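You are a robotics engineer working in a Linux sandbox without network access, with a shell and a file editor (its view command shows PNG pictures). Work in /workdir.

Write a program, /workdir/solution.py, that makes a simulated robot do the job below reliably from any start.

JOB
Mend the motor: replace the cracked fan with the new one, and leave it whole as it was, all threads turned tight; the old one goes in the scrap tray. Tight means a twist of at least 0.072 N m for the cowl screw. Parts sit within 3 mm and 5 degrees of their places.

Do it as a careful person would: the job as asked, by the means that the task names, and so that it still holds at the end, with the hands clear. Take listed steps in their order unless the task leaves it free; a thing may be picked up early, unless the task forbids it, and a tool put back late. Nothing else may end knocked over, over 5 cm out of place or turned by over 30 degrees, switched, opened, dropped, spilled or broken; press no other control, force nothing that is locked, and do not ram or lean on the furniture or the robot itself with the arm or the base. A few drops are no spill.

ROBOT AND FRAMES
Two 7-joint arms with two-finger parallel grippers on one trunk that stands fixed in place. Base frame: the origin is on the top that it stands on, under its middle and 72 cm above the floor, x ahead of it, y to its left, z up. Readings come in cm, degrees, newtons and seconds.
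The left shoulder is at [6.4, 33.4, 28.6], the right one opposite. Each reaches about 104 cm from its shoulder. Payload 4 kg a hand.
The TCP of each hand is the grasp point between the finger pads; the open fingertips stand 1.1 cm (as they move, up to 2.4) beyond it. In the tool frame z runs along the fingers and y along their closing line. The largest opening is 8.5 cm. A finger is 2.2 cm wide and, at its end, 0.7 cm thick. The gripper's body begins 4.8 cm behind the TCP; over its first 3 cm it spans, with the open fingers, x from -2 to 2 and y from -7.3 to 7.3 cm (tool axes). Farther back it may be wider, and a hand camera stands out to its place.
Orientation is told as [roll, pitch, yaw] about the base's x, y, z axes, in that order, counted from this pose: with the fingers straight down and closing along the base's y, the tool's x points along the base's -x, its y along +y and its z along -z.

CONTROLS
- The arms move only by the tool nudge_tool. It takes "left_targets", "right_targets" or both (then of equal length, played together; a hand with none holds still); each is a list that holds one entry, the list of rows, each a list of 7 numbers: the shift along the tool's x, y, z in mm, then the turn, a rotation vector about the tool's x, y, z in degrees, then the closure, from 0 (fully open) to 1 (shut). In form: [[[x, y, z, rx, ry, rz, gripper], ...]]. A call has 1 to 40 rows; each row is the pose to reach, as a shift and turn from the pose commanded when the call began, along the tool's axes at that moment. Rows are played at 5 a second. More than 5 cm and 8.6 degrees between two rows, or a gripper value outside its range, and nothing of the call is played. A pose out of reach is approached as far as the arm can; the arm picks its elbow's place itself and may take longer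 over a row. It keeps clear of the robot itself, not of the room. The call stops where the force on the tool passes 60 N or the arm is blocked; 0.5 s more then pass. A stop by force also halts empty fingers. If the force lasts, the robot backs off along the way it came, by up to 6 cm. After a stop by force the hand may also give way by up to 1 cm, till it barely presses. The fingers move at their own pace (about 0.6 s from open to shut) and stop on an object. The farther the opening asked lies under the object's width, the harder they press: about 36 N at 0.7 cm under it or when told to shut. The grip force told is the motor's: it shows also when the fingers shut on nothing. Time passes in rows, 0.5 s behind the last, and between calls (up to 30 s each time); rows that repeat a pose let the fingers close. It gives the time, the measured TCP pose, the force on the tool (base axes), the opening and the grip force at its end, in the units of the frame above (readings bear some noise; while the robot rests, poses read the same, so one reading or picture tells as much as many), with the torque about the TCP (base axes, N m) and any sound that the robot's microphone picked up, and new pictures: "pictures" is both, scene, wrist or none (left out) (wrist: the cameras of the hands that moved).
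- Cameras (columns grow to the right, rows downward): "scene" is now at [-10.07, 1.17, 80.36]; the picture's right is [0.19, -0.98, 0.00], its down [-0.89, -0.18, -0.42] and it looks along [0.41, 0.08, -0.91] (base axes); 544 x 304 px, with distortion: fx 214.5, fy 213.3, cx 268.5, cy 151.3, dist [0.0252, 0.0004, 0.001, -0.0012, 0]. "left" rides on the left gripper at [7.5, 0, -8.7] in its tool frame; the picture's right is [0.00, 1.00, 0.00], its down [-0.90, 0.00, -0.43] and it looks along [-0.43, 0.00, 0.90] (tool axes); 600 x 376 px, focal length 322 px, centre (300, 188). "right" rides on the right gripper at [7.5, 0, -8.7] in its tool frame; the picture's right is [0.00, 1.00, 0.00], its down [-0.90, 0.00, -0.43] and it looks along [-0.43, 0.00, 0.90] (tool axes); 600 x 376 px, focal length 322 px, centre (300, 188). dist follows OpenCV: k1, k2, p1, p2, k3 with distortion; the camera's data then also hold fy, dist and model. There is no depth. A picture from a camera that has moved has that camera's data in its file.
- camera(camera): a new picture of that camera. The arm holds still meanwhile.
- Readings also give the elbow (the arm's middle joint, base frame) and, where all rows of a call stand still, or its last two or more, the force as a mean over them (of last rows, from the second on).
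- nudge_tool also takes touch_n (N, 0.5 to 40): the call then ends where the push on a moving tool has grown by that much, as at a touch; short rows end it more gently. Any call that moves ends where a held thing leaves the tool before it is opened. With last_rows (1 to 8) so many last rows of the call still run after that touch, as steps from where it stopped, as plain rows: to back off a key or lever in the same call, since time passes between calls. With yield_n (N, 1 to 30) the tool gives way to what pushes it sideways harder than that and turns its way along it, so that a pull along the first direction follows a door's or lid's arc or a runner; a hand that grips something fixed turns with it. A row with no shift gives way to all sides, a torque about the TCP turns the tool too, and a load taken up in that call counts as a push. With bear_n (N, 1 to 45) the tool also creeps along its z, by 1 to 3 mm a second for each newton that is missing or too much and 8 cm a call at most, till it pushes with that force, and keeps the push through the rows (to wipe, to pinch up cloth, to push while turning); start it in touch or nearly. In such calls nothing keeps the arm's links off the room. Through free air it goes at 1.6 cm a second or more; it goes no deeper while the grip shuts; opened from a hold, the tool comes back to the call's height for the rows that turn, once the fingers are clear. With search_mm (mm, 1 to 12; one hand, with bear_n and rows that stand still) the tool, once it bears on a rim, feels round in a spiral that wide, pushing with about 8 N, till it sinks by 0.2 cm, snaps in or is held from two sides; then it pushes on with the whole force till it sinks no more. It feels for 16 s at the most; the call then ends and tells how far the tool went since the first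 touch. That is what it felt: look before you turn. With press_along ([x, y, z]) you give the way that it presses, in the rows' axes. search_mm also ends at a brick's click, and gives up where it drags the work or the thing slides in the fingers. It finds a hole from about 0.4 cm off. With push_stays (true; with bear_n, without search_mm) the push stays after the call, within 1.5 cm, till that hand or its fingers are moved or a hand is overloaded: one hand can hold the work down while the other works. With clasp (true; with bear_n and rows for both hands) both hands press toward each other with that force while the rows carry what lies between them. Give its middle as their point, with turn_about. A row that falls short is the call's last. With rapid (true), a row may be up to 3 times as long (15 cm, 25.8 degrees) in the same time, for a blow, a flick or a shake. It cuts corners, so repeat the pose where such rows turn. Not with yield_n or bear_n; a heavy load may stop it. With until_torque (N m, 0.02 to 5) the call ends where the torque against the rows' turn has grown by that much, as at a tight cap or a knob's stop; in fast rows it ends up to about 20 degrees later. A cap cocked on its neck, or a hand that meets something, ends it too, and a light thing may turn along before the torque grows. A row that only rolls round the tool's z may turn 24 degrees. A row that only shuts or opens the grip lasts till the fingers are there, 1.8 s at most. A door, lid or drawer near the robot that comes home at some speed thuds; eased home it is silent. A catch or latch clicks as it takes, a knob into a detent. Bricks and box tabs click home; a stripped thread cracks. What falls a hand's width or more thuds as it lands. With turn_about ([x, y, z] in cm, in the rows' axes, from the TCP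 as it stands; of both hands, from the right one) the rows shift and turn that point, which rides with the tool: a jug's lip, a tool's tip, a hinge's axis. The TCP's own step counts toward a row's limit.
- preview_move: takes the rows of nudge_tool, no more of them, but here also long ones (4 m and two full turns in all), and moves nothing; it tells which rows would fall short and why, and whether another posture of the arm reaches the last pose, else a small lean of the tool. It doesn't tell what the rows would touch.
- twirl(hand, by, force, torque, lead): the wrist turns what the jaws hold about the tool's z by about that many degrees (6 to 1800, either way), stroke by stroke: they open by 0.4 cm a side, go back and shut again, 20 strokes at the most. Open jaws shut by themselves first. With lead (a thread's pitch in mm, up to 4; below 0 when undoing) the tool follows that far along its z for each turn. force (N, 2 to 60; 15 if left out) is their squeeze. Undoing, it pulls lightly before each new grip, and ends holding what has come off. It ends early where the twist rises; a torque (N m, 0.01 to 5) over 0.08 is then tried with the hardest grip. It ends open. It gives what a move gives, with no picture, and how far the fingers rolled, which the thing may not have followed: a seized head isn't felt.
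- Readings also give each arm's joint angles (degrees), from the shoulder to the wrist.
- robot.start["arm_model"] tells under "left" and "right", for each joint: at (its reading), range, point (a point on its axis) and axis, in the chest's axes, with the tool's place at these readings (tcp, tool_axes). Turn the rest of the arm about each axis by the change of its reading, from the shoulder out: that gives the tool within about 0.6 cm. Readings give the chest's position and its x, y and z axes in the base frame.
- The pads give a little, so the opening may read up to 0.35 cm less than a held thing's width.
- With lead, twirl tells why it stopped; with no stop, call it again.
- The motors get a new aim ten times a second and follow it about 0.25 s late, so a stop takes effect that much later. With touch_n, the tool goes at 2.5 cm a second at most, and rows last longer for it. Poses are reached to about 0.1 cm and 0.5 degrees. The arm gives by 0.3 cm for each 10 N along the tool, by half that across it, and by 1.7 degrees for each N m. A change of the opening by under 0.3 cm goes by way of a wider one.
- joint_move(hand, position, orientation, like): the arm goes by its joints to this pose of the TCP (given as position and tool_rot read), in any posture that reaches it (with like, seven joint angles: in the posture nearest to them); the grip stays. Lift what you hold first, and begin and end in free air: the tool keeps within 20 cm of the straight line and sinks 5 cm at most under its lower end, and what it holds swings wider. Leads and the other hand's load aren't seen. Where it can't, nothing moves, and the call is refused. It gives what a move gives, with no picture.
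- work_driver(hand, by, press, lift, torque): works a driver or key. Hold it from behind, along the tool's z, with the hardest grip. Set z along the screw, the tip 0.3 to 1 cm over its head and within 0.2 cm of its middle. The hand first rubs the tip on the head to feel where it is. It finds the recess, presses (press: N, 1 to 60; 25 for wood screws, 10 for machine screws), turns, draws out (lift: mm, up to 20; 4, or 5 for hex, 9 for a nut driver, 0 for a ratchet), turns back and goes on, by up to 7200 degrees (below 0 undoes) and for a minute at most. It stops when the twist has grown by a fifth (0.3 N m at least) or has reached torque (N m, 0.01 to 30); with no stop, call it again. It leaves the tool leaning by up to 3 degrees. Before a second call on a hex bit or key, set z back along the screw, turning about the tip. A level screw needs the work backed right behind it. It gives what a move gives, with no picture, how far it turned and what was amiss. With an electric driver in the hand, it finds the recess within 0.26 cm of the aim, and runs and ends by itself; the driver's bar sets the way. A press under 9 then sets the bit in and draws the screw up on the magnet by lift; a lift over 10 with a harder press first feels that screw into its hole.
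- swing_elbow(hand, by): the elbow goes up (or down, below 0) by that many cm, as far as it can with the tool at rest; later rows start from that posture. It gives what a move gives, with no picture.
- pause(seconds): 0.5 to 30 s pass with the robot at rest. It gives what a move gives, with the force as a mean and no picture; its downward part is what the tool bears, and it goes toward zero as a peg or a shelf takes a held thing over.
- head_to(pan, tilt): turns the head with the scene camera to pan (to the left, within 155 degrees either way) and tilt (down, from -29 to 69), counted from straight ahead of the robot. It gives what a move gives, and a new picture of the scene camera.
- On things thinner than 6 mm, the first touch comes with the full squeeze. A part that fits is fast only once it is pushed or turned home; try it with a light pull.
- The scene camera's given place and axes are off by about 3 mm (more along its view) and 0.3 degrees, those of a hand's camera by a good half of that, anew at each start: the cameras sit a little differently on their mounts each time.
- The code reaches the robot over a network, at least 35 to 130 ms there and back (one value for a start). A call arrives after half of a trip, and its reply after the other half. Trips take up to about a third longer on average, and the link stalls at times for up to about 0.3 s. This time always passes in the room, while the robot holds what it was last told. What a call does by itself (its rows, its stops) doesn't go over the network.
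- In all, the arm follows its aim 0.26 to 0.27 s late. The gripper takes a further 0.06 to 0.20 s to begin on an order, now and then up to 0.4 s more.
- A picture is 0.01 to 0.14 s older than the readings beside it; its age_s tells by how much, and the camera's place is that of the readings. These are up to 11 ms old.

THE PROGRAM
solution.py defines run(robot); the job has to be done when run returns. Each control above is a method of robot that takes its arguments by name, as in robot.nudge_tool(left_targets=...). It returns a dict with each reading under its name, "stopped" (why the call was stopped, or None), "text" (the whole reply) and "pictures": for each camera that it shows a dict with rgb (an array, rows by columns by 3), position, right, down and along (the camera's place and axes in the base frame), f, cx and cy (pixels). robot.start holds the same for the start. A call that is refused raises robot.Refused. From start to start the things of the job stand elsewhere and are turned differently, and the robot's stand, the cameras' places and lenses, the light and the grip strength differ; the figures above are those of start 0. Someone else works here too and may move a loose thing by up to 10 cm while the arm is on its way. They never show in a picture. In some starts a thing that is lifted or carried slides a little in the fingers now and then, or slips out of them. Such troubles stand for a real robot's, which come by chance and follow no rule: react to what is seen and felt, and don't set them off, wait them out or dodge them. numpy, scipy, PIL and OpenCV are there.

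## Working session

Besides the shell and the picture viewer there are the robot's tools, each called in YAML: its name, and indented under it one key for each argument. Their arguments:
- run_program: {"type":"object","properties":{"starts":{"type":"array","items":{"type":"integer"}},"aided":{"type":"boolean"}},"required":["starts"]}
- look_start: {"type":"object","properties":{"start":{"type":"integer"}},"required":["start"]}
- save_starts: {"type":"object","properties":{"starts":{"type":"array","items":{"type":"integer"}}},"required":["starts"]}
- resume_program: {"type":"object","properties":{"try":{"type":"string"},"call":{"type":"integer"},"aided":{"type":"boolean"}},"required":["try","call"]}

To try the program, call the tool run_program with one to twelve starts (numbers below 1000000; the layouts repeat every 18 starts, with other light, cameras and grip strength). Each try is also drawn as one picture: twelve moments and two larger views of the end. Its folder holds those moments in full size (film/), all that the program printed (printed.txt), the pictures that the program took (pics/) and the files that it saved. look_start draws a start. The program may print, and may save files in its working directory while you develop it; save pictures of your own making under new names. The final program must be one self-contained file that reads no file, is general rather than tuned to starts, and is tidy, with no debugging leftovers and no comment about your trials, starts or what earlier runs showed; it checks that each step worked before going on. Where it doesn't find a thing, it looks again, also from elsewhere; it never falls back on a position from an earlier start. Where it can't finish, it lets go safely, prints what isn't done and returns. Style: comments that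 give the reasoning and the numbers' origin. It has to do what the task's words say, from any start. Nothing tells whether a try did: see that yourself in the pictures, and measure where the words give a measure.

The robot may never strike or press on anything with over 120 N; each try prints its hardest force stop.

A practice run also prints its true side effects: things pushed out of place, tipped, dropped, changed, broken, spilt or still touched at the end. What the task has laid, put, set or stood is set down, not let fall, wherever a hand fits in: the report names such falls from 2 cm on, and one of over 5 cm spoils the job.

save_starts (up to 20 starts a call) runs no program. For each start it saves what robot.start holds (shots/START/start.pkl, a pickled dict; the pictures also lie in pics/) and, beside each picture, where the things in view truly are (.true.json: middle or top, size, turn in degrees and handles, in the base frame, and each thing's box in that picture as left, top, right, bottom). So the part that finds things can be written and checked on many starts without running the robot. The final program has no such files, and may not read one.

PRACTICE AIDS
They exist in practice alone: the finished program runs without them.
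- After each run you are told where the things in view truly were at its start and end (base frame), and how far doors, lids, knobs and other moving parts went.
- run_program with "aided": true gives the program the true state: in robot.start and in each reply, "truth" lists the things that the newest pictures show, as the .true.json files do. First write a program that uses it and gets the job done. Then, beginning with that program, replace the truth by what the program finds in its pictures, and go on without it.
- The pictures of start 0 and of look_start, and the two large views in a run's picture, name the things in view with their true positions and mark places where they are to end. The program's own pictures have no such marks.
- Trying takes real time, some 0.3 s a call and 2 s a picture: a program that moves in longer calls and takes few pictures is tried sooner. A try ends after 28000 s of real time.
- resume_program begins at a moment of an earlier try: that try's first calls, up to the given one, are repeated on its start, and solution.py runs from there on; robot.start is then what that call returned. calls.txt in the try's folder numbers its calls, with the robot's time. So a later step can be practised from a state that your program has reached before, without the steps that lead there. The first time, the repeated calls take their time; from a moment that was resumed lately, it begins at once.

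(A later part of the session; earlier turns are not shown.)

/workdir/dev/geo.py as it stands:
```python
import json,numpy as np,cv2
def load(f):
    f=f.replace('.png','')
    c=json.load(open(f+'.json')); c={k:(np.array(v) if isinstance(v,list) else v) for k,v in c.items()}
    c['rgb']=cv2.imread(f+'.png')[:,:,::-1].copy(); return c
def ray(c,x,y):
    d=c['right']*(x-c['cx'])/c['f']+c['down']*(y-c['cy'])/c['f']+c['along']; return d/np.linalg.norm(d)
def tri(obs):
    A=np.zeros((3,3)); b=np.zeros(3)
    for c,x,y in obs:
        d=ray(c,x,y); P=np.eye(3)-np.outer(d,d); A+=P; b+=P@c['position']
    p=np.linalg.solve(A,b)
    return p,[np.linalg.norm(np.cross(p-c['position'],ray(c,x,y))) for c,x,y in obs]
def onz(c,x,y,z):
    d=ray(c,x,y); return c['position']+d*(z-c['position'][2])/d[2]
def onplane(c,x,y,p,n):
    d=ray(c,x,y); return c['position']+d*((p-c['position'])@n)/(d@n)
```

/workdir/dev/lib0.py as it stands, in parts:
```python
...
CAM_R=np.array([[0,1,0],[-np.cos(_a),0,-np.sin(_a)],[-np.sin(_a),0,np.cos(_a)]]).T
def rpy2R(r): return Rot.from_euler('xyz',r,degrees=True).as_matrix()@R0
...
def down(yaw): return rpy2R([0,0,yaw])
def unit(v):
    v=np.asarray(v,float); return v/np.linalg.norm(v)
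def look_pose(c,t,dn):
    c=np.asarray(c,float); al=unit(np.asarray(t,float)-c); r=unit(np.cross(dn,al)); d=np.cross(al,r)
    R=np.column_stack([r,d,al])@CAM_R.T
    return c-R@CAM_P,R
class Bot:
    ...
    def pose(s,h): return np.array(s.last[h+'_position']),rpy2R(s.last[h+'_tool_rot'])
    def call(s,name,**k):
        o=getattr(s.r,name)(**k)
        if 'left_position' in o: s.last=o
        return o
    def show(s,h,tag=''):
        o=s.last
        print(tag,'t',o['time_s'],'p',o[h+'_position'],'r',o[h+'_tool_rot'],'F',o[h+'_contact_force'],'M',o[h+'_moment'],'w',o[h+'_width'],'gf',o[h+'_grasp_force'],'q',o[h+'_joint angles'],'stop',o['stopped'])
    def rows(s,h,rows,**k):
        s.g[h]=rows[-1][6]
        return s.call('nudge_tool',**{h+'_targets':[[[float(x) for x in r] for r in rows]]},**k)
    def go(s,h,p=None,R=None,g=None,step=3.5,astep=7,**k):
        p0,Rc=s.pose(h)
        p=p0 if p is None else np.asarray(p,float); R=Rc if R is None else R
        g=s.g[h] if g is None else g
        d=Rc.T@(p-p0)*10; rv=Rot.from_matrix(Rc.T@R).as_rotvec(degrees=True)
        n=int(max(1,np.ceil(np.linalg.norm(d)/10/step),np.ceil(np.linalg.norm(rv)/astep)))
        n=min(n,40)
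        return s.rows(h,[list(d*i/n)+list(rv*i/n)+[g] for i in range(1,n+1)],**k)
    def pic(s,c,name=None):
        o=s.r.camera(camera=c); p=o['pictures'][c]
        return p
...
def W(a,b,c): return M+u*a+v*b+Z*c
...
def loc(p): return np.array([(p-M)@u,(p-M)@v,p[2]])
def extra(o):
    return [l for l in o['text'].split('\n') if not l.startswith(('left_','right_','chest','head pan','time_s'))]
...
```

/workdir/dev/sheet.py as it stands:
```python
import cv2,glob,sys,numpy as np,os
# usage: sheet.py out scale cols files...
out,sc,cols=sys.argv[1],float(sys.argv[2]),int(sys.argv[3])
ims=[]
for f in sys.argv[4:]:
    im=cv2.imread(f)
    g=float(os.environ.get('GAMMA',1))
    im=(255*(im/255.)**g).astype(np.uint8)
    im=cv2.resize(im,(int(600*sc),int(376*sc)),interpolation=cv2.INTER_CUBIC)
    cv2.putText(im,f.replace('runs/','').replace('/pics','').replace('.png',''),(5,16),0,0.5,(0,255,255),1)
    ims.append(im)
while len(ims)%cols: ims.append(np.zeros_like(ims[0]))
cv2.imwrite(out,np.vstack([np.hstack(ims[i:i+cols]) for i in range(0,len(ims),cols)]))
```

View /workdir/v/a.png

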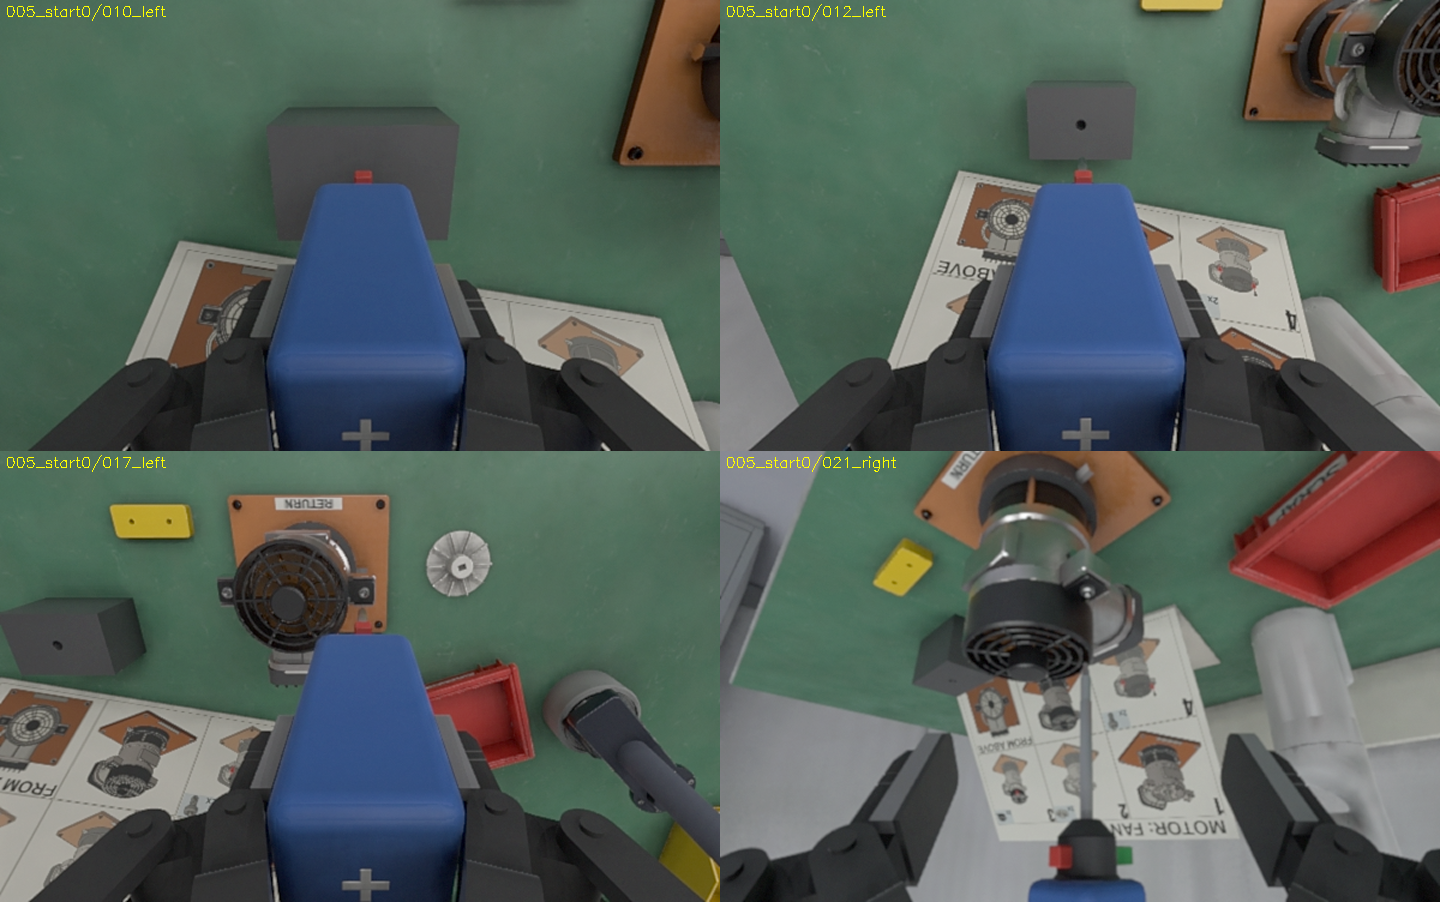

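```bash
cd /workdir; cat > dev/m2.py <<'E'
import sys; sys.path.insert(0,'dev')
from geo import *
from lib0 import *
import glob,re
c=load('runs/005_start0/pics/021_right')
p=onplane(c,(1086-720)/1.2,(667-451)/1.2,np.array([33.4,8.0,0]),np.array([0,1.,0])); print(p)
im=cv2.resize(c['rgb'][150:376,240:370,::-1],None,fx=4,fy=4,interpolation=cv2.INTER_CUBIC)
c2=load('runs/005_start0/pics/017_left')
im2=cv2.resize(c2['rgb'][100:175,270:340,::-1],(904,904),interpolation=cv2.INTER_CUBIC)
cv2.imwrite('v/a.png',np.hstack([im,im2]))
for f,p,r in [('008',[51.56,36.11,19.4],[-0.1, 0.4, 134.8]),('010',[51.58, 36.12, 19.41],[0.0, 0.4, 134.8]),('012',[51.58, 36.05, 36.94],[0.0, -0.3, 135.3]),('017',[33.41, 8.02, 36.9],[-0.2, 0.3, 134.9])]:
    c=load(f'runs/005_start0/pics/{f}_left'); R=rpy2R(r)
    print(R.T@(c['position']-p), Rot.from_matrix(CAM_R.T@R.T@np.column_stack([c['right'],c['down'],c['along']])).as_rotvec(degrees=True))
E
python3 dev/m2.py
cat dev/lib0.py > solution.py; cat >> solution.py <<'E'
def run(robot):
    b=Bot(robot); h='left'; R=down(135); b.g[h]=1
    L=17.5
    tgt=W(-5.8,0,13.2+0.7)
    for i in range(6):
        b.go(h,tgt+Z*L,R); p,Rm=b.pose(h); print('tip err',p+Rm[:,2]*L-tgt); b.show(h)
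    b.pic(h); b.pic('right')
    o=b.call('work_driver',hand=h,by=-3600,press=10,lift=15); b.show(h); print(extra(o))
    b.pic(h); b.pic('right')
    b.go(h,tgt+Z*(L+5),R); b.show(h)
    b.pic(h); b.pic('right')
E
```

```text
[33.11  8.   18.25]
[ 7.5   0.02 -8.76] [0.09 0.14 0.03]
[ 7.5   0.02 -8.75] [ 0.07  0.04 -0.04]
[ 7.48  0.05 -8.8 ] [0.14 0.06 0.01]
[ 7.48  0.05 -8.77] [0.07 0.05 0.07]
```

View /workdir/v/a.png

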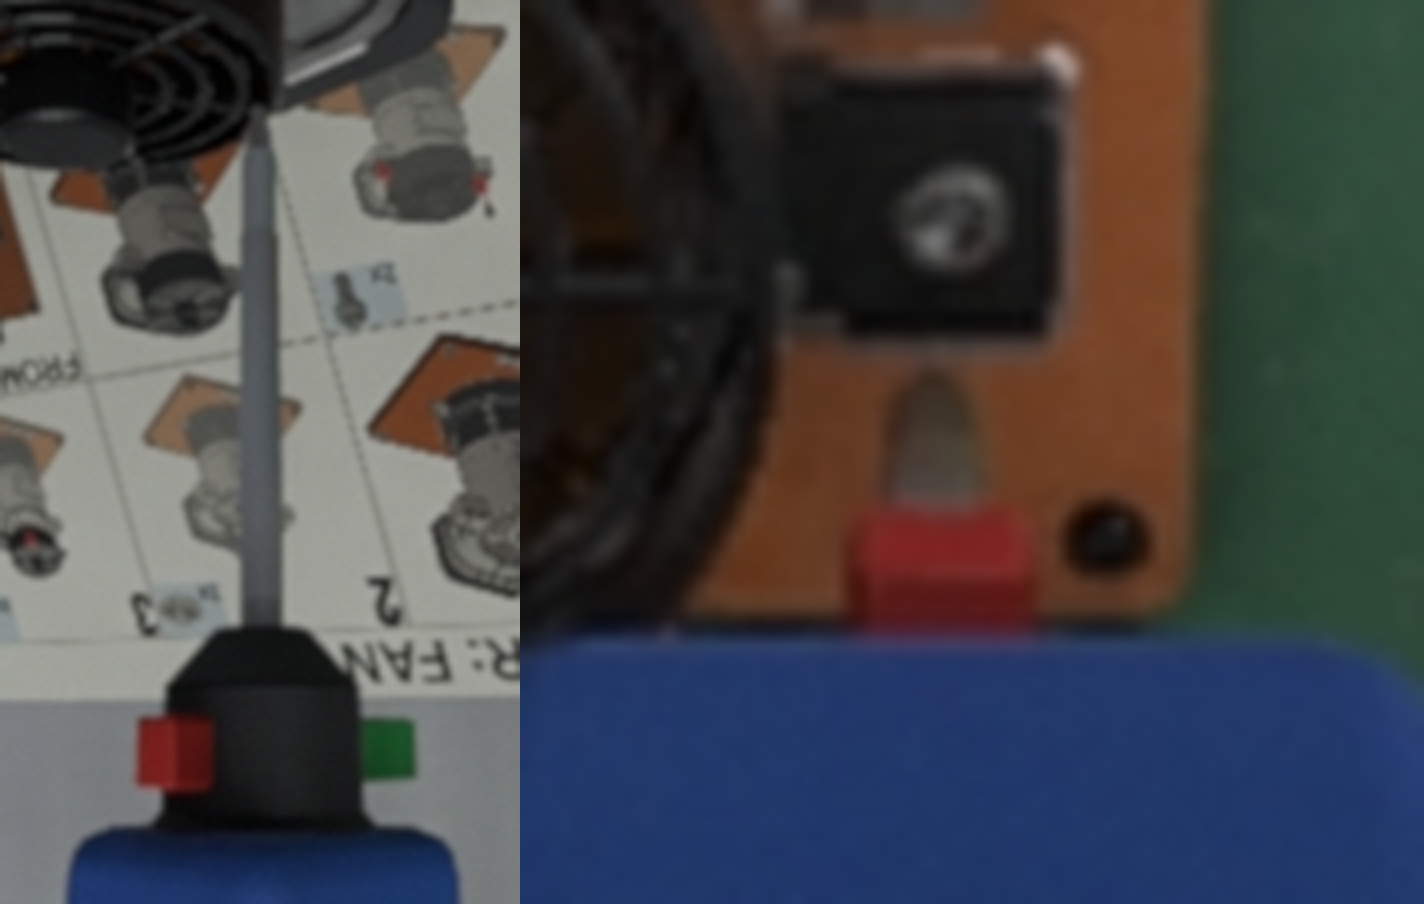

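```bash
cd /workdir; sed -i 's/L=17.5/L=18.4/' solution.py
```

```text
(no output)
```

resume_program:
  try: "005_start0"
  call: 16

```text
start 0: the program ran to its end; ended at 131 s after 14 calls; force stops 0; side effects: ret driver power is still touched; picture: runs/006_start0/film.png
truly, at the start (base frame, cm): new fan middle [25.9, 0.1, 1.1], turned -24.0 degrees; fan cowl middle [37.5, 12.0, 14.7], turned 45.0 degrees; cowl screw middle [33.4, 7.9, 12.5], turned 45.0 degrees; cowl screw middle [41.6, 16.1, 12.5], turned 45.0 degrees; cracked fan middle [37.5, 12.0, 14.0], turned 45.0 degrees; scrap tray top [10.1, 13.0, 0.4], turned -26.0 degrees; electric cross screwdriver middle [51.5, 36.2, 15.9], turned 45.0 degrees; way bar (green end pushed in: it drives in; red: o middle [51.2, 36.5, 10.8], slid to -0.5 (shut -0.5, open 0.5); leaflet middle [34.4, 47.5, 13.3], turned 34.0 degrees
truly, at the end (base frame, cm): new fan middle [25.9, 0.1, 1.1], turned -24.0 degrees; fan cowl middle [37.5, 12.0, 14.7], turned 45.0 degrees; cowl screw middle [33.4, 7.9, 13.0], turned -146.0 degrees; cowl screw middle [41.6, 16.1, 12.5], turned 45.0 degrees; cracked fan middle [37.5, 12.0, 14.0], turned 45.0 degrees; scrap tray top [10.1, 13.0, 0.4], turned -26.0 degrees; electric cross screwdriver middle [33.4, 8.0, 33.7], turned 45.0 degrees; way bar (green end pushed in: it drives in; red: o middle [33.0, 8.3, 28.7], slid to -0.5 (shut -0.5, open 0.5); electric cross screwdriver shaft middle [33.4, 7.9, 23.3], turned to 10969.4 degrees (shut 0.0, open 360.0); scrap tray middle [10.1, 13.0, 2.0], turned 64.0 degrees
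truly, parts that move: way bar (green end pushed in: it drives in; red: o slides from -5 (shut) to 5 (open) mm: -5 at the start, -5 to -5 on the way, -5 at the end; electric cross screwdriver shaft turns from 0 (shut) to 360 (open) degrees: -0 at the start, -0 to 10969.4 on the way, 10969.4 at the end
tip err [ 0.1  -0.   -0.03]
 t 30.3 p [33.48, 7.92, 32.27] r [0.0, 0.1, 135.3] F [-0.9, -0.3, -3.6] M [0.0, -0.01, -0.02] w 4.24 gf 34.5 q [60.3, 8.8, 21.5, 94.5, -3.3, 77.2, 6.3] stop None
tip err [ 0.02 -0.12  0.01]
 t 31.1 p [33.4, 7.8, 32.31] r [0.0, 0.1, 134.8] F [-0.6, -0.5, -4.1] M [-0.01, -0.02, -0.01] w 4.24 gf 34.6 q [60.4, 8.8, 21.3, 94.4, -3.2, 77.3, 6.5] stop None
tip err [ 0. -0.  0.]
 t 31.9 p [33.38, 7.92, 32.3] r [0.0, 0.1, 134.9] F [-0.4, -0.3, -2.4] M [0.0, -0.01, 0.02] w 4.24 gf 35.3 q [60.3, 8.6, 21.3, 94.5, -3.2, 77.3, 6.6] stop None
tip err [-0.01  0.14  0.  ]
 t 32.7 p [33.39, 7.9, 32.3] r [-0.3, -0.3, 135.3] F [0.9, -0.5, -2.9] M [0.0, -0.02, 0.0] w 4.24 gf 35.2 q [60.5, 9.0, 21.3, 94.1, -3.0, 77.8, 5.9] stop None
tip err [ 0. -0.  0.]
 t 33.6 p [33.38, 7.92, 32.3] r [0.0, 0.1, 134.9] F [-0.1, 0.2, -2.3] M [-0.01, -0.01, -0.02] w 4.24 gf 35.2 q [60.3, 8.7, 21.3, 94.5, -3.2, 77.3, 6.6] stop None
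tip err [ 0.01 -0.01 -0.01]
 t 34.4 p [33.39, 7.91, 32.29] r [0.0, 0.1, 134.8] F [-0.2, -0.6, -3.0] M [0.0, -0.01, 0.01] w 4.24 gf 35.0 q [60.3, 8.7, 21.3, 94.5, -3.2, 77.3, 6.6] stop None
 t 129.9 p [33.24, 8.17, 32.32] r [0.2, 0.9, 134.8] F [-0.1, 0.7, -2.5] M [0.02, -0.01, 0.0] w 4.24 gf 34.3 q [57.6, 7.6, 18.1, 95.6, -2.7, 76.3, 6.2] stop it comes no further out
['turned: 0.0', 'stopped: it comes no further out']
 t 131.1 p [33.42, 7.92, 37.27] r [0.1, 0.1, 134.9] F [0.4, -0.2, -3.3] M [0.01, -0.01, 0.0] w 4.24 gf 34.4 q [57.2, 7.7, 17.8, 86.3, -2.5, 86.3, 5.7] stop None
```

```bash
cd /workdir; cat runs/006_start0/calls.txt | tail -n 16; ls runs/006_start0/pics/*.png; cat > dev/crop.py <<'E'
import cv2,sys,numpy as np,os
# crop.py out cols x0,y0,x1,y1 scale files...
out,cols=sys.argv[1],int(sys.argv[2]); x0,y0,x1,y1=map(int,sys.argv[3].split(',')); sc=float(sys.argv[4])
ims=[]
for f in sys.argv[5:]:
    im=cv2.imread(f)[y0:y1,x0:x1]
    im=(255*(im/255.)**float(os.environ.get('GAMMA',0.7))).astype(np.uint8)
    im=cv2.resize(im,None,fx=sc,fy=sc,interpolation=cv2.INTER_CUBIC)
    cv2.putText(im,f.replace('runs/','').replace('/pics','').replace('.png','').replace('_start','s'),(3,12),0,0.4,(0,255,255),1)
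    ims.append(im)
while len(ims)%cols: ims.append(np.zeros_like(ims[0]))
cv2.imwrite(out,np.vstack([np.hstack(ims[i:i+cols]) for i in range(0,len(ims),cols)]))
E
python3 dev/crop.py v/a.png 3 250,70,350,170 4 $(ls runs/006_start0/pics/*_left.png | tail -n 3);python3 dev/crop.py v/b.png 3 250,80,350,200 4 $(ls runs/006_start0/pics/*_right.png | tail -n 3); python3 -c "
import cv2,numpy as np
cv2.imwrite('v/a.png',np.vstack([cv2.imread('v/a.png'),cv2.imread('v/b.png')]))"
```

```text
15 27.7 s nudge_tool
16 29.2 s nudge_tool
17 30.3 s nudge_tool
18 31.1 s nudge_tool
19 31.9 s nudge_tool
20 32.7 s nudge_tool
21 33.6 s nudge_tool
22 34.4 s nudge_tool
23 34.5 s camera
24 34.6 s camera
25 129.9 s work_driver
26 130.0 s camera
27 130.1 s camera
28 131.1 s nudge_tool
29 131.2 s camera
30 131.3 s camera
runs/006_start0/pics/029_left.png
runs/006_start0/pics/030_right.png
runs/006_start0/pics/033_left.png
runs/006_start0/pics/034_right.png
runs/006_start0/pics/036_left.png
runs/006_start0/pics/037_right.png
```

View /workdir/v/a.png

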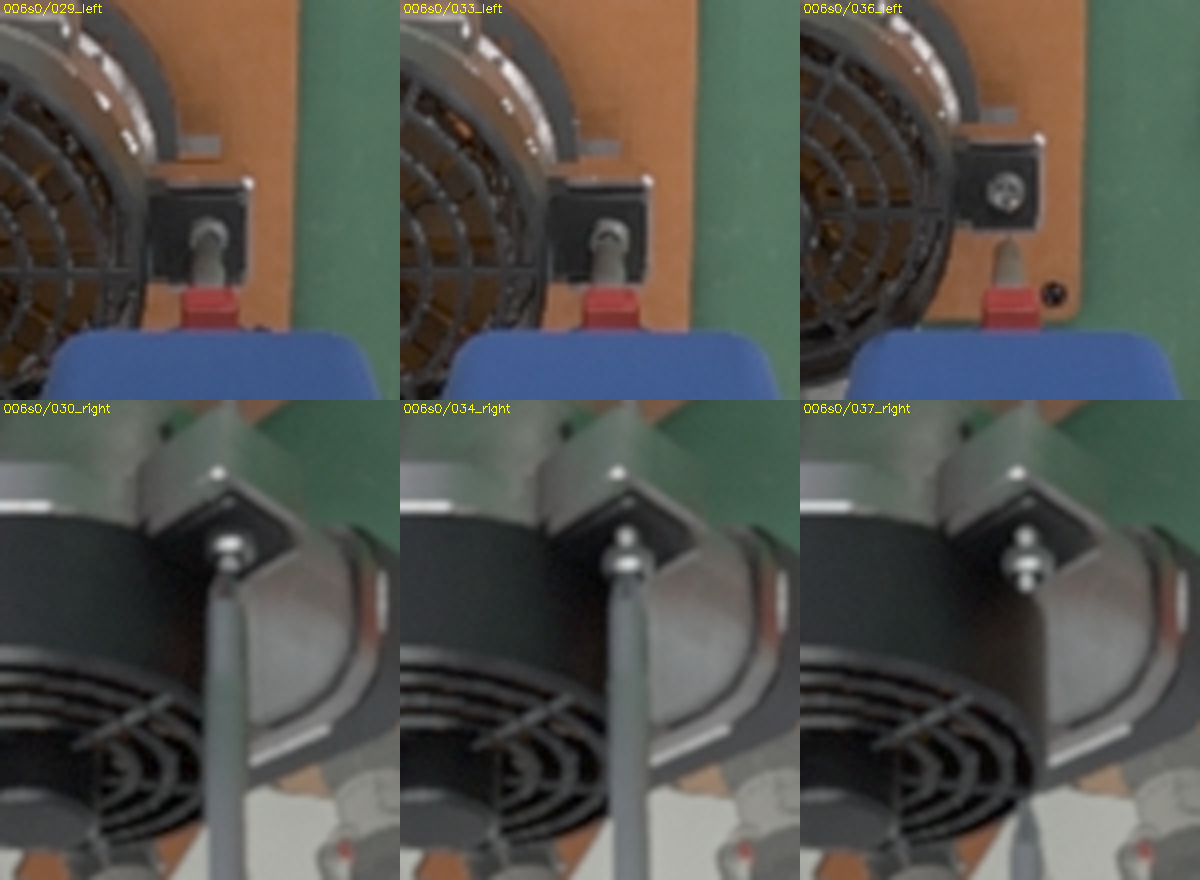

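```bash
cd /workdir; cat >> dev/lib0.py <<'E'
def aim(b,h,tgt,R,L=18.4,tol=0.05,n=6):
    for i in range(n):
        b.go(h,tgt-R[:,2]*L,R); p,Rm=b.pose(h); e=p+Rm[:,2]*L-tgt
        if np.linalg.norm(e)<tol: break
    print('aim',i,e)
E
cat dev/lib0.py > solution.py; cat >> solution.py <<'E'
def run(robot):
    b=Bot(robot); h='left'; R=down(135); b.g[h]=1
    L=18.4
    tgt=W(-5.8,0,13.7+0.6)
    aim(b,h,tgt,R)
    o=b.call('work_driver',hand=h,by=-360,press=5,lift=20); b.show(h); print(extra(o))
    b.pic(h); b.pic('right')
    b.go(h,tgt+Z*(L+5),R); b.show(h)
    b.pic(h); b.pic('right')
E
```

```text
(no output)
```

resume_program:
  try: "006_start0"
  call: 28

```text
start 0: the program ran to its end; ended at 230 s after 8 calls; force stops 0; side effects: ret driver power is still touched; picture: runs/007_start0/film.png
truly, at the start (base frame, cm): new fan middle [25.9, 0.1, 1.1], turned -24.0 degrees; fan cowl middle [37.5, 12.0, 14.7], turned 45.0 degrees; cowl screw middle [33.4, 7.9, 12.5], turned 45.0 degrees; cowl screw middle [41.6, 16.1, 12.5], turned 45.0 degrees; cracked fan middle [37.5, 12.0, 14.0], turned 45.0 degrees; scrap tray top [10.1, 13.0, 0.4], turned -26.0 degrees; electric cross screwdriver middle [51.5, 36.2, 15.9], turned 45.0 degrees; way bar (green end pushed in: it drives in; red: o middle [51.2, 36.5, 10.8], slid to -0.5 (shut -0.5, open 0.5); leaflet middle [34.4, 47.5, 13.3], turned 34.0 degrees
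truly, at the end (base frame, cm): new fan middle [25.9, 0.1, 1.1], turned -24.0 degrees; fan cowl middle [37.5, 12.0, 14.7], turned 45.0 degrees; cowl screw middle [33.4, 8.0, 13.0], turned 47.0 degrees; cowl screw middle [41.6, 16.1, 12.5], turned 45.0 degrees; cracked fan middle [37.5, 12.0, 14.0], turned 45.0 degrees; scrap tray top [10.1, 13.0, 0.4], turned -26.0 degrees; electric cross screwdriver middle [33.3, 8.0, 34.1], turned 45.0 degrees; way bar (green end pushed in: it drives in; red: o middle [33.0, 8.3, 29.0], slid to -0.5 (shut -0.5, open 0.5); electric cross screwdriver shaft middle [33.4, 8.0, 23.7], turned to 9293.1 degrees (shut 0.0, open 360.0); scrap tray middle [10.1, 13.0, 2.0], turned 64.0 degrees
truly, parts that move: way bar (green end pushed in: it drives in; red: o slides from -5 (shut) to 5 (open) mm: -5 at the start, -5 to -5 on the way, -5 at the end; electric cross screwdriver shaft turns from 0 (shut) to 360 (open) degrees: -0 at the start, -0 to 9293.1 on the way, 9293.1 at the end
aim 1 [ 0.02 -0.02  0.  ]
 t 226.6 p [33.27, 8.1, 32.46] r [0.4, 0.2, -158.5] F [0.9, -0.9, -3.4] M [-0.05, 0.01, -0.02] w 4.19 gf 33.2 q [57.7, 8.0, 18.1, 94.9, -2.6, 77.1, -60.7] stop the bit has found no recess
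['turned: 0.0', 'stopped: the bit has found no recess']
 t 229.5 p [33.4, 7.89, 37.66] r [-0.1, 0.0, 135.1] F [0.2, -1.1, -3.6] M [0.03, 0.02, -0.01] w 4.19 gf 33.1 q [51.4, 7.7, 10.7, 85.4, -1.4, 87.0, 4.2] stop None
```

```bash
cd /workdir; cat > dev/lr.sh <<'E'
# lr.sh run n : last n left and right pictures, cropped
python3 dev/crop.py v/a.png $2 250,70,350,170 4 $(ls runs/$1*/pics/*_left.png | tail -n $2);python3 dev/crop.py v/b.png $2 250,80,350,230 4 $(ls runs/$1*/pics/*_right.png | tail -n $2); python3 -c "
import cv2,numpy as np
cv2.imwrite('v/a.png',np.vstack([cv2.imread('v/a.png'),cv2.imread('v/b.png')]))"
E
bash dev/lr.sh 007 2
```

```text
(no output)
```

View /workdir/v/a.png

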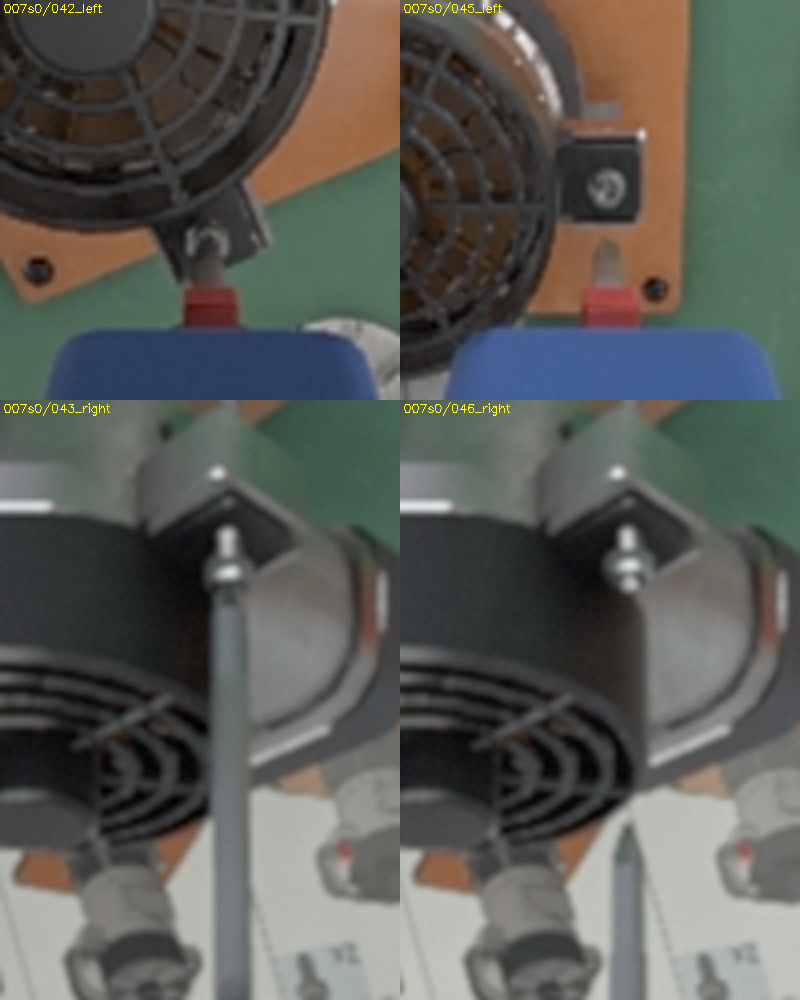

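```bash
cd /workdir; tail -n 16 runs/007_start0/calls.txt; ls -la --time-style=full-iso runs/006_start0 runs/007_start0 runs/007_start0/film runs/007_start0/pics | cut -c24-; python3 dev/sheet.py v/a.png 0.8 3 $(ls runs/007_start0/film/*.png | tail -n 9)
```

```text
21 33.5 s nudge_tool
22 34.4 s nudge_tool
23 34.5 s camera
24 34.6 s camera
25 129.5 s work_driver
26 129.6 s camera
27 129.7 s camera
28 130.7 s nudge_tool
29 131.8 s nudge_tool
30 132.6 s nudge_tool
31 226.6 s work_driver
32 226.7 s camera
33 226.9 s camera
34 229.5 s nudge_tool
35 229.6 s camera
36 229.7 s camera


t    4096 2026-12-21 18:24:00.574641611 +0000 .
t    4096 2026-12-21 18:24:51.446643364 +0000 ..
t     580 1970-01-01 00:00:00.000000000 +0000 calls.txt
t    4096 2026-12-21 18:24:00.554641610 +0000 film
t 1103106 1970-01-01 00:00:00.000000000 +0000 film.png
t    4096 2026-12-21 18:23:30.336843210 +0000 pics
t    1515 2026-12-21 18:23:27.794640481 +0000 printed.txt
t    2838 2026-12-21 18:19:57.635611144 +0000 solution.py



t    4096 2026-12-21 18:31:19.390656735 +0000 .
t    4096 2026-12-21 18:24:51.446643364 +0000 ..
t     705 1970-01-01 00:00:00.000000000 +0000 calls.txt
t    4096 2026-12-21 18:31:19.370656734 +0000 film
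t 1035332 1970-01-01 00:00:00.000000000 +0000 film.png
t    4096 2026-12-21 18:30:47.901589577 +0000 pics
t     432 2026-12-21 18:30:45.018655550 +0000 printed.txt
t    2906 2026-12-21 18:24:51.456947051 +0000 solution.py



t   4096 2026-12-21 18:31:19.370656734 +0000 .
t   4096 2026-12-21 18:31:19.390656735 +0000 ..
t 210695 1970-01-01 00:00:00.000000000 +0000 00_28s.png
t 210695 1970-01-01 00:00:00.000000000 +0000 01_28s.png
t 190637 1970-01-01 00:00:00.000000000 +0000 02_33s.png
t 190637 1970-01-01 00:00:00.000000000 +0000 03_33s.png
t 190637 1970-01-01 00:00:00.000000000 +0000 04_33s.png
t 190414 1970-01-01 00:00:00.000000000 +0000 05_130s.png
t 190414 1970-01-01 00:00:00.000000000 +0000 06_130s.png
t 190903 1970-01-01 00:00:00.000000000 +0000 07_227s.png
t 190903 1970-01-01 00:00:00.000000000 +0000 08_227s.png
t 190903 1970-01-01 00:00:00.000000000 +0000 09_227s.png
t 211669 1970-01-01 00:00:00.000000000 +0000 10_230s.png
t 211669 1970-01-01 00:00:00.000000000 +0000 11_230s.png



t   4096 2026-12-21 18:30:47.901589577 +0000 .
t   4096 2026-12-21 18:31:19.390656735 +0000 ..
t    198 1970-01-01 00:00:00.000000000 +0000 042_left.json
t 273802 1970-01-01 00:00:00.000000000 +0000 042_left.png
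t    197 1970-01-01 00:00:00.000000000 +0000 043_right.json
t 280224 1970-01-01 00:00:00.000000000 +0000 043_right.png
t    193 1970-01-01 00:00:00.000000000 +0000 045_left.json
t 283300 1970-01-01 00:00:00.000000000 +0000 045_left.png
t    198 1970-01-01 00:00:00.000000000 +0000 046_right.json
t 288137 1970-01-01 00:00:00.000000000 +0000 046_right.png
```

```bash
cd /workdir; cat >> dev/lib0.py <<'E'
def tip(b,h,tag='',L=18.4):
    p,Rm=b.pose(h); o=b.last
    print(tag,'t',o['time_s'],'tip',loc(p+Rm[:,2]*L),'r',o[h+'_tool_rot'],'F',o[h+'_contact_force'],'M',o[h+'_moment'],'w',o[h+'_width'],[e for e in extra(o) if 'joints allow' not in e])
E
cat dev/lib0.py > solution.py; cat >> solution.py <<'E'
def run(robot):
    b=Bot(robot); h='left'; R=down(135); b.g[h]=1
    L=18.4
    tgt=W(-5.8,0,13.2+0.5)
    aim(b,h,tgt,R); tip(b,h)
    b.rows(h,[[0,0,i*0.7,0,0,0,1] for i in range(1,21)],touch_n=2); tip(b,h,'touch'); b.pic('right')
    for f,n in [(5,8),(8,8),(12,10),(12,10),(12,10),(12,10),(12,10),(12,10)]:
        b.rows(h,[[0,0,0,0,0,0,1]]*n,bear_n=f); tip(b,h,'bear%d'%f)
    b.pic('right')
    b.rows(h,[[0,0,-i*1,0,0,0,1] for i in range(1,21)]); tip(b,h,'up'); b.pic('right'); b.pic(h)
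E
```

```text
(no output)
```

resume_program:
  try: "005_start0"
  call: 16

```text
start 0: the program ran to its end; ended at 59 s after 17 calls; force stops 0; side effects: ret driver power is still touched; picture: runs/008_start0/film.png
truly, at the start (base frame, cm): new fan middle [25.9, 0.1, 1.1], turned -24.0 degrees; fan cowl middle [37.5, 12.0, 14.7], turned 45.0 degrees; cowl screw middle [33.4, 7.9, 12.5], turned 45.0 degrees; cowl screw middle [41.6, 16.1, 12.5], turned 45.0 degrees; cracked fan middle [37.5, 12.0, 14.0], turned 45.0 degrees; scrap tray top [10.1, 13.0, 0.4], turned -26.0 degrees; electric cross screwdriver middle [51.5, 36.2, 15.9], turned 45.0 degrees; way bar (green end pushed in: it drives in; red: o middle [51.2, 36.5, 10.8], slid to -0.5 (shut -0.5, open 0.5); leaflet middle [34.4, 47.5, 13.3], turned 34.0 degrees
truly, at the end (base frame, cm): new fan middle [25.9, 0.1, 1.1], turned -24.0 degrees; fan cowl middle [37.5, 12.0, 14.7], turned 45.0 degrees; cowl screw middle [33.3, 7.9, 13.0], turned -115.0 degrees; cowl screw middle [41.6, 16.1, 12.5], turned 45.0 degrees; cracked fan middle [37.5, 12.0, 14.0], turned 45.0 degrees; scrap tray top [10.1, 13.0, 0.4], turned -26.0 degrees; electric cross screwdriver middle [33.2, 8.0, 30.1], turned 45.0 degrees; way bar (green end pushed in: it drives in; red: o middle [32.9, 8.3, 25.1], slid to -0.5 (shut -0.5, open 0.5); electric cross screwdriver shaft middle [33.3, 8.0, 19.7], turned to 9190.8 degrees (shut 0.0, open 360.0); scrap tray middle [10.1, 13.0, 2.0], turned 64.0 degrees
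truly, parts that move: way bar (green end pushed in: it drives in; red: o slides from -5 (shut) to 5 (open) mm: -5 at the start, -5 to -5 on the way, -5 at the end; electric cross screwdriver shaft turns from 0 (shut) to 360 (open) degrees: -0 at the start, -0 to 9190.8 on the way, 9190.8 at the end
aim 2 [ 0.    0.01 -0.03]
 t 31.9 tip [-5.79  0.   13.67] r [0.0, 0.1, 134.9] F [-0.4, -0.3, -2.4] M [0.0, -0.01, 0.02] w 4.24 []
touch t 34.1 tip [-5.87  0.04 13.36] r [0.0, 0.1, 134.8] F [0.8, -0.4, -2.9] M [0.02, 0.0, 0.0] w 4.24 ["stopped in row 8 (left hand): the force on the tool changed by as much as was asked; the commanded pose now lies on the row's line, as far along as the tool got"]
bear5 t 36.5 tip [-5.83  0.07 13.33] r [0.0, 0.0, 134.8] F [-0.7, 0.2, 2.4] M [0.15, 0.07, -0.02] w 4.24 []
bear8 t 38.7 tip [-5.83  0.06 13.43] r [0.0, 0.0, 134.8] F [-0.9, 0.6, 6.9] M [0.16, 0.14, -0.03] w 4.24 []
bear12 t 41.3 tip [-5.82  0.05 13.75] r [0.0, -0.1, 134.8] F [-1.3, 2.0, 11.5] M [0.25, 0.2, -0.02] w 4.24 []
bear12 t 44.0 tip [-5.8   0.   13.79] r [-0.2, 0.1, 134.8] F [-1.2, 1.5, 8.3] M [0.23, 0.09, 0.0] w 4.24 []
bear12 t 46.6 tip [-5.8   0.01 13.78] r [-0.2, 0.1, 134.8] F [-1.2, 1.4, 7.5] M [0.2, 0.1, 0.03] w 4.24 []
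bear12 t 49.2 tip [-5.8   0.   13.78] r [-0.2, 0.1, 134.8] F [0.1, 1.1, 9.1] M [0.19, 0.11, 0.01] w 4.24 []
bear12 t 51.8 tip [-5.8   0.   13.78] r [-0.2, 0.1, 134.8] F [-0.7, 1.2, 8.6] M [0.24, 0.08, 0.01] w 4.24 []
bear12 t 54.4 tip [-5.8   0.   13.78] r [-0.2, 0.1, 134.8] F [-0.7, 1.2, 8.5] M [0.2, 0.1, -0.04] w 4.24 []
up t 59.2 tip [-5.87  0.11 15.22] r [0.0, 0.1, 134.8] F [0.0, -0.3, -2.8] M [0.03, 0.01, -0.02] w 4.24 []
```

```bash
cd /workdir; python3 dev/crop.py v/a.png 4 250,70,350,200 4 $(ls runs/008*/pics/*.png)
```

```text
(no output)
```

View /workdir/v/a.png

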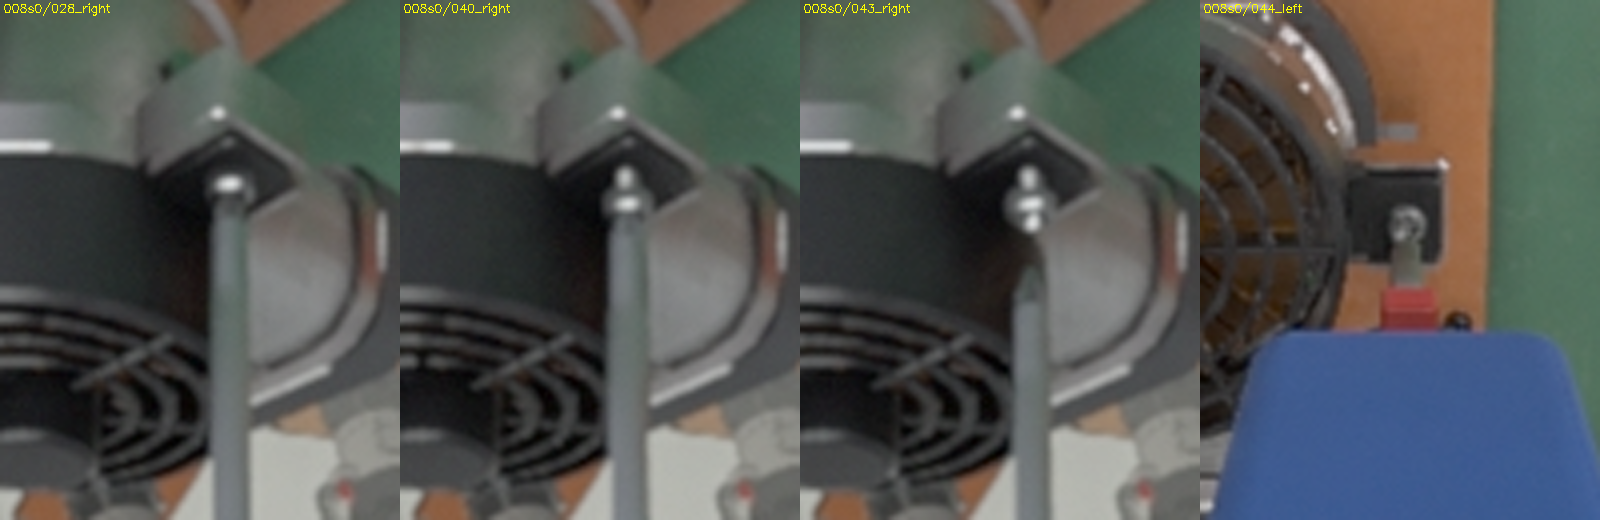

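```bash
cd /workdir; tail -n 18 runs/008_start0/calls.txt | tr '\n' ';'; cat dev/lib0.py > solution.py; cat >> solution.py <<'E'
def side(b,h,L=18.4):
    M=np.array(b.last[h+'_moment']); return np.array([M[1]/-(L/100),M[0]/(L/100),0])
def run(robot):
    b=Bot(robot); h='left'; R=down(135); b.g[h]=1
    L=18.4
    tip(b,h)
    b.rows(h,[[0,0,0,0,0,0,1]]*6,bear_n=2); tip(b,h,'bear2')
    for i in range(4):
        f=side(b,h); d=b.pose(h)[1].T@f*0.9
        print(f,d)
        b.rows(h,[[d[0],d[1],0,0,0,0,1]]*4); tip(b,h,'null')
    for i in range(5):
        b.rows(h,[[0,0,-j*0.5,0,0,0,1] for j in [1,2,3,3,3]]); tip(b,h,'up'); b.pic('right')
    b.rows(h,[[0,0,-i*2,0,0,0,1] for i in range(1,8)]); tip(b,h,'up'); b.pic('right'); b.pic(h)
E
```

```text
16 29.2 s nudge_tool;17 30.3 s nudge_tool;18 31.1 s nudge_tool;19 31.9 s nudge_tool;20 34.1 s nudge_tool;21 34.2 s camera;22 36.5 s nudge_tool;23 38.7 s nudge_tool;24 41.3 s nudge_tool;25 44.0 s nudge_tool;26 46.6 s nudge_tool;27 49.2 s nudge_tool;28 51.8 s nudge_tool;29 54.4 s nudge_tool;30 54.5 s camera;31 59.2 s nudge_tool;32 59.3 s camera;33 59.4 s camera;
```

resume_program:
  try: "008_start0"
  call: 25

```text
start 0: the program ran to its end; ended at 62 s after 18 calls; force stops 0; side effects: ret driver power is still touched; picture: runs/009_start0/film.png
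truly, at the start (base frame, cm): new fan middle [25.9, 0.1, 1.1], turned -24.0 degrees; fan cowl middle [37.5, 12.0, 14.7], turned 45.0 degrees; cowl screw middle [33.4, 7.9, 12.5], turned 45.0 degrees; cowl screw middle [41.6, 16.1, 12.5], turned 45.0 degrees; cracked fan middle [37.5, 12.0, 14.0], turned 45.0 degrees; scrap tray top [10.1, 13.0, 0.4], turned -26.0 degrees; electric cross screwdriver middle [51.5, 36.2, 15.9], turned 45.0 degrees; way bar (green end pushed in: it drives in; red: o middle [51.2, 36.5, 10.8], slid to -0.5 (shut -0.5, open 0.5); leaflet middle [34.4, 47.5, 13.3], turned 34.0 degrees
truly, at the end (base frame, cm): new fan middle [25.9, 0.1, 1.1], turned -24.0 degrees; fan cowl middle [37.5, 12.0, 14.7], turned 45.0 degrees; cowl screw middle [33.4, 7.9, 13.0], turned -30.0 degrees; cowl screw middle [41.6, 16.1, 12.5], turned 45.0 degrees; cracked fan middle [37.5, 12.0, 14.0], turned 45.0 degrees; scrap tray top [10.1, 13.0, 0.4], turned -26.0 degrees; electric cross screwdriver middle [33.2, 8.0, 30.8], turned 45.0 degrees; way bar (green end pushed in: it drives in; red: o middle [32.9, 8.3, 25.8], slid to -0.5 (shut -0.5, open 0.5); electric cross screwdriver shaft middle [33.3, 7.9, 20.4], turned to 3526.1 degrees (shut 0.0, open 360.0); scrap tray middle [10.1, 13.0, 2.0], turned 64.0 degrees
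truly, parts that move: way bar (green end pushed in: it drives in; red: o slides from -5 (shut) to 5 (open) mm: -5 at the start, -5 to -5 on the way, -5 at the end; electric cross screwdriver shaft turns from 0 (shut) to 360 (open) degrees: -0 at the start, -0 to 3526.1 on the way, 3526.1 at the end
 t 43.9 tip [-5.83  0.05 13.76] r [0.0, 0.0, 134.8] F [-1.0, 0.6, 8.7] M [0.19, 0.19, -0.03] w 4.25 []
bear2 t 45.7 tip [-5.87  0.05 13.76] r [0.0, 0.1, 134.8] F [-1.1, -0.2, -0.6] M [-0.01, 0.05, -0.02] w 4.25 []
[-0.27 -0.05  0.  ] [-0.14  0.21 -0.  ]
null t 47.1 tip [-5.86  0.06 13.76] r [0.0, 0.1, 134.8] F [-0.2, 0.0, -0.3] M [0.01, -0.01, -0.04] w 4.25 []
[0.05 0.05 0.  ] [-0.   -0.07 -0.  ]
null t 48.5 tip [-5.86  0.06 13.76] r [0.0, 0.1, 134.8] F [0.8, -0.4, -0.1] M [0.01, 0.0, 0.03] w 4.25 []
[-0.    0.05  0.  ] [-0.03 -0.03 -0.  ]
null t 49.9 tip [-5.86  0.06 13.76] r [0.0, 0.1, 134.8] F [0.8, 0.3, -0.1] M [0.07, -0.01, 0.01] w 4.25 []
[0.05 0.38 0.  ] [-0.21 -0.28 -0.  ]
null t 51.4 tip [-5.86  0.06 13.76] r [0.0, 0.1, 134.8] F [0.3, 0.1, -0.1] M [0.02, 0.03, 0.03] w 4.25 []
up t 53.0 tip [-5.83  0.06 13.76] r [0.0, 0.1, 134.8] F [-0.7, -0.4, -2.3] M [0.02, -0.01, 0.01] w 4.25 []
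up t 54.7 tip [-5.87  0.07 13.99] r [0.0, 0.1, 134.8] F [-0.1, 0.7, -2.5] M [-0.01, -0.03, 0.0] w 4.25 []
up t 56.5 tip [-5.85  0.08 14.19] r [0.0, 0.1, 134.8] F [0.5, -0.7, -2.4] M [0.0, -0.01, 0.0] w 4.25 []
up t 58.2 tip [-5.88  0.07 14.33] r [0.0, 0.1, 134.8] F [-0.7, 0.3, -3.9] M [-0.01, 0.02, 0.04] w 4.25 []
up t 59.9 tip [-5.89  0.09 14.41] r [0.0, 0.1, 134.8] F [-0.3, 0.6, -2.7] M [0.02, 0.0, -0.01] w 4.25 []
up t 62.1 tip [-5.85  0.09 15.9 ] r [0.0, 0.1, 134.8] F [-0.3, 0.8, -2.7] M [0.0, 0.02, 0.01] w 4.25 []
```

```bash
cd /workdir; python3 dev/crop.py v/a.png 7 275,80,335,160 4 $(ls runs/009*/pics/*.png)
```

```text
(no output)
```

View /workdir/v/a.png

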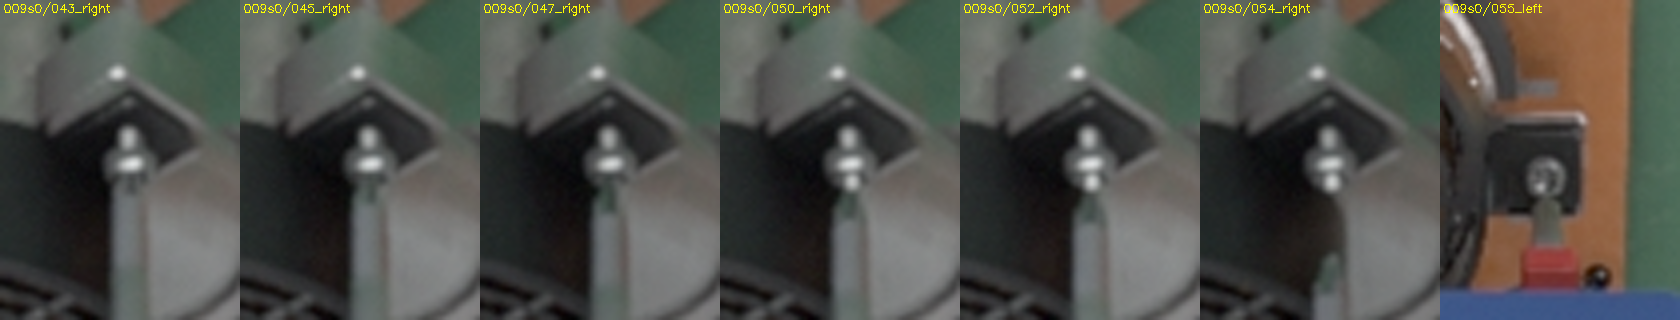

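```bash
cd /workdir; cat >> dev/lib0.py <<'E'
import os,time
def startno():
    import re
    m=re.search(r'start(\d+)',os.getcwd()); return int(m.group(1)) if m else -1
def grab_driver(b,h='left'):
    R=down(135)
    b.go('right',[30,-30,35])
    b.go(h,W(27,7.1,30),R); aim(b,h,W(27,7.1,25),R,L=0); aim(b,h,W(27,7.1,19.4),R,L=0)
    b.rows(h,[[0]*6+[1]]*2); b.go(h,W(27,7.1,37),R); b.go(h,W(-5.8,0,37),R)
    p,Rr=look_pose(W(-20,-14,22),W(-5.8,0,14),unit(W(-5.8,0,19)-W(-20,-14,19)))
    b.go('right',p,Rr)
def undo(b,h,x,n=30):
    R=down(135)
    aim(b,h,W(x,0,13.8),R); tip(b,h)
    b.rows(h,[[0,0,i*0.7,0,0,0,1] for i in range(1,21)],touch_n=2); tip(b,h,'touch')
    b.rows(h,[[0,0,0,0,0,0,1]]*n,bear_n=12); tip(b,h,'bear')
def truth(b,o=None):
    o=o or b.last
    for t in o.get('truth',[]):
        if 'screw' in t['name'] and 'driver' not in t['name']: print('   ',t['name'],t.get('centre'),t.get('yaw'),t.get('tilt'))
def snap(b,c='right'):
    o=b.r.camera(camera=c); truth(b,o)
E
cat dev/lib0.py > solution.py; cat >> solution.py <<'E'
def run(robot):
    print(os.getcwd(),time.ctime(),os.listdir('.'))
    k=startno()
    print([ (t['name'],t.get('centre')) for t in robot.start['truth']])
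    b=Bot(robot); h='left'; R=down(135)
    grab_driver(b)
    if k==0:
        undo(b,h,-5.8); snap(b)
        b.call('work_driver',hand=h,by=-360,press=5,lift=20); tip(b,h,'wd'); snap(b)
    elif k==18:
        aim(b,h,W(-5.8,0,14.1),R)
        b.call('work_driver',hand=h,by=-3600,press=12,lift=4); tip(b,h,'wd'); snap(b)
        b.call('work_driver',hand=h,by=-360,press=5,lift=20); tip(b,h,'wd'); snap(b)
    elif k==36:
        undo(b,h,5.8); b.rows(h,[[0,0,-i*2,0,0,0,1] for i in range(1,25)]); snap(b,h)
        b.go(h,W(-5.8,0,37),R)
        undo(b,h,-5.8); snap(b)
    else:
        undo(b,h,-5.8); snap(b)
        b.rows(h,[[0,0,0,0,0,0,1]]*6,bear_n=1); tip(b,h,'bear1')
        b.rows(h,[[0,0,-i*0.15,0,0,-i*3,1] for i in range(1,31)]); tip(b,h,'roll'); snap(b)
    b.rows(h,[[0,0,-i*1,0,0,0,1] for i in range(1,21)]); tip(b,h,'up'); snap(b); snap(b,h)
    print(time.ctime())
E
```

```text
(no output)
```

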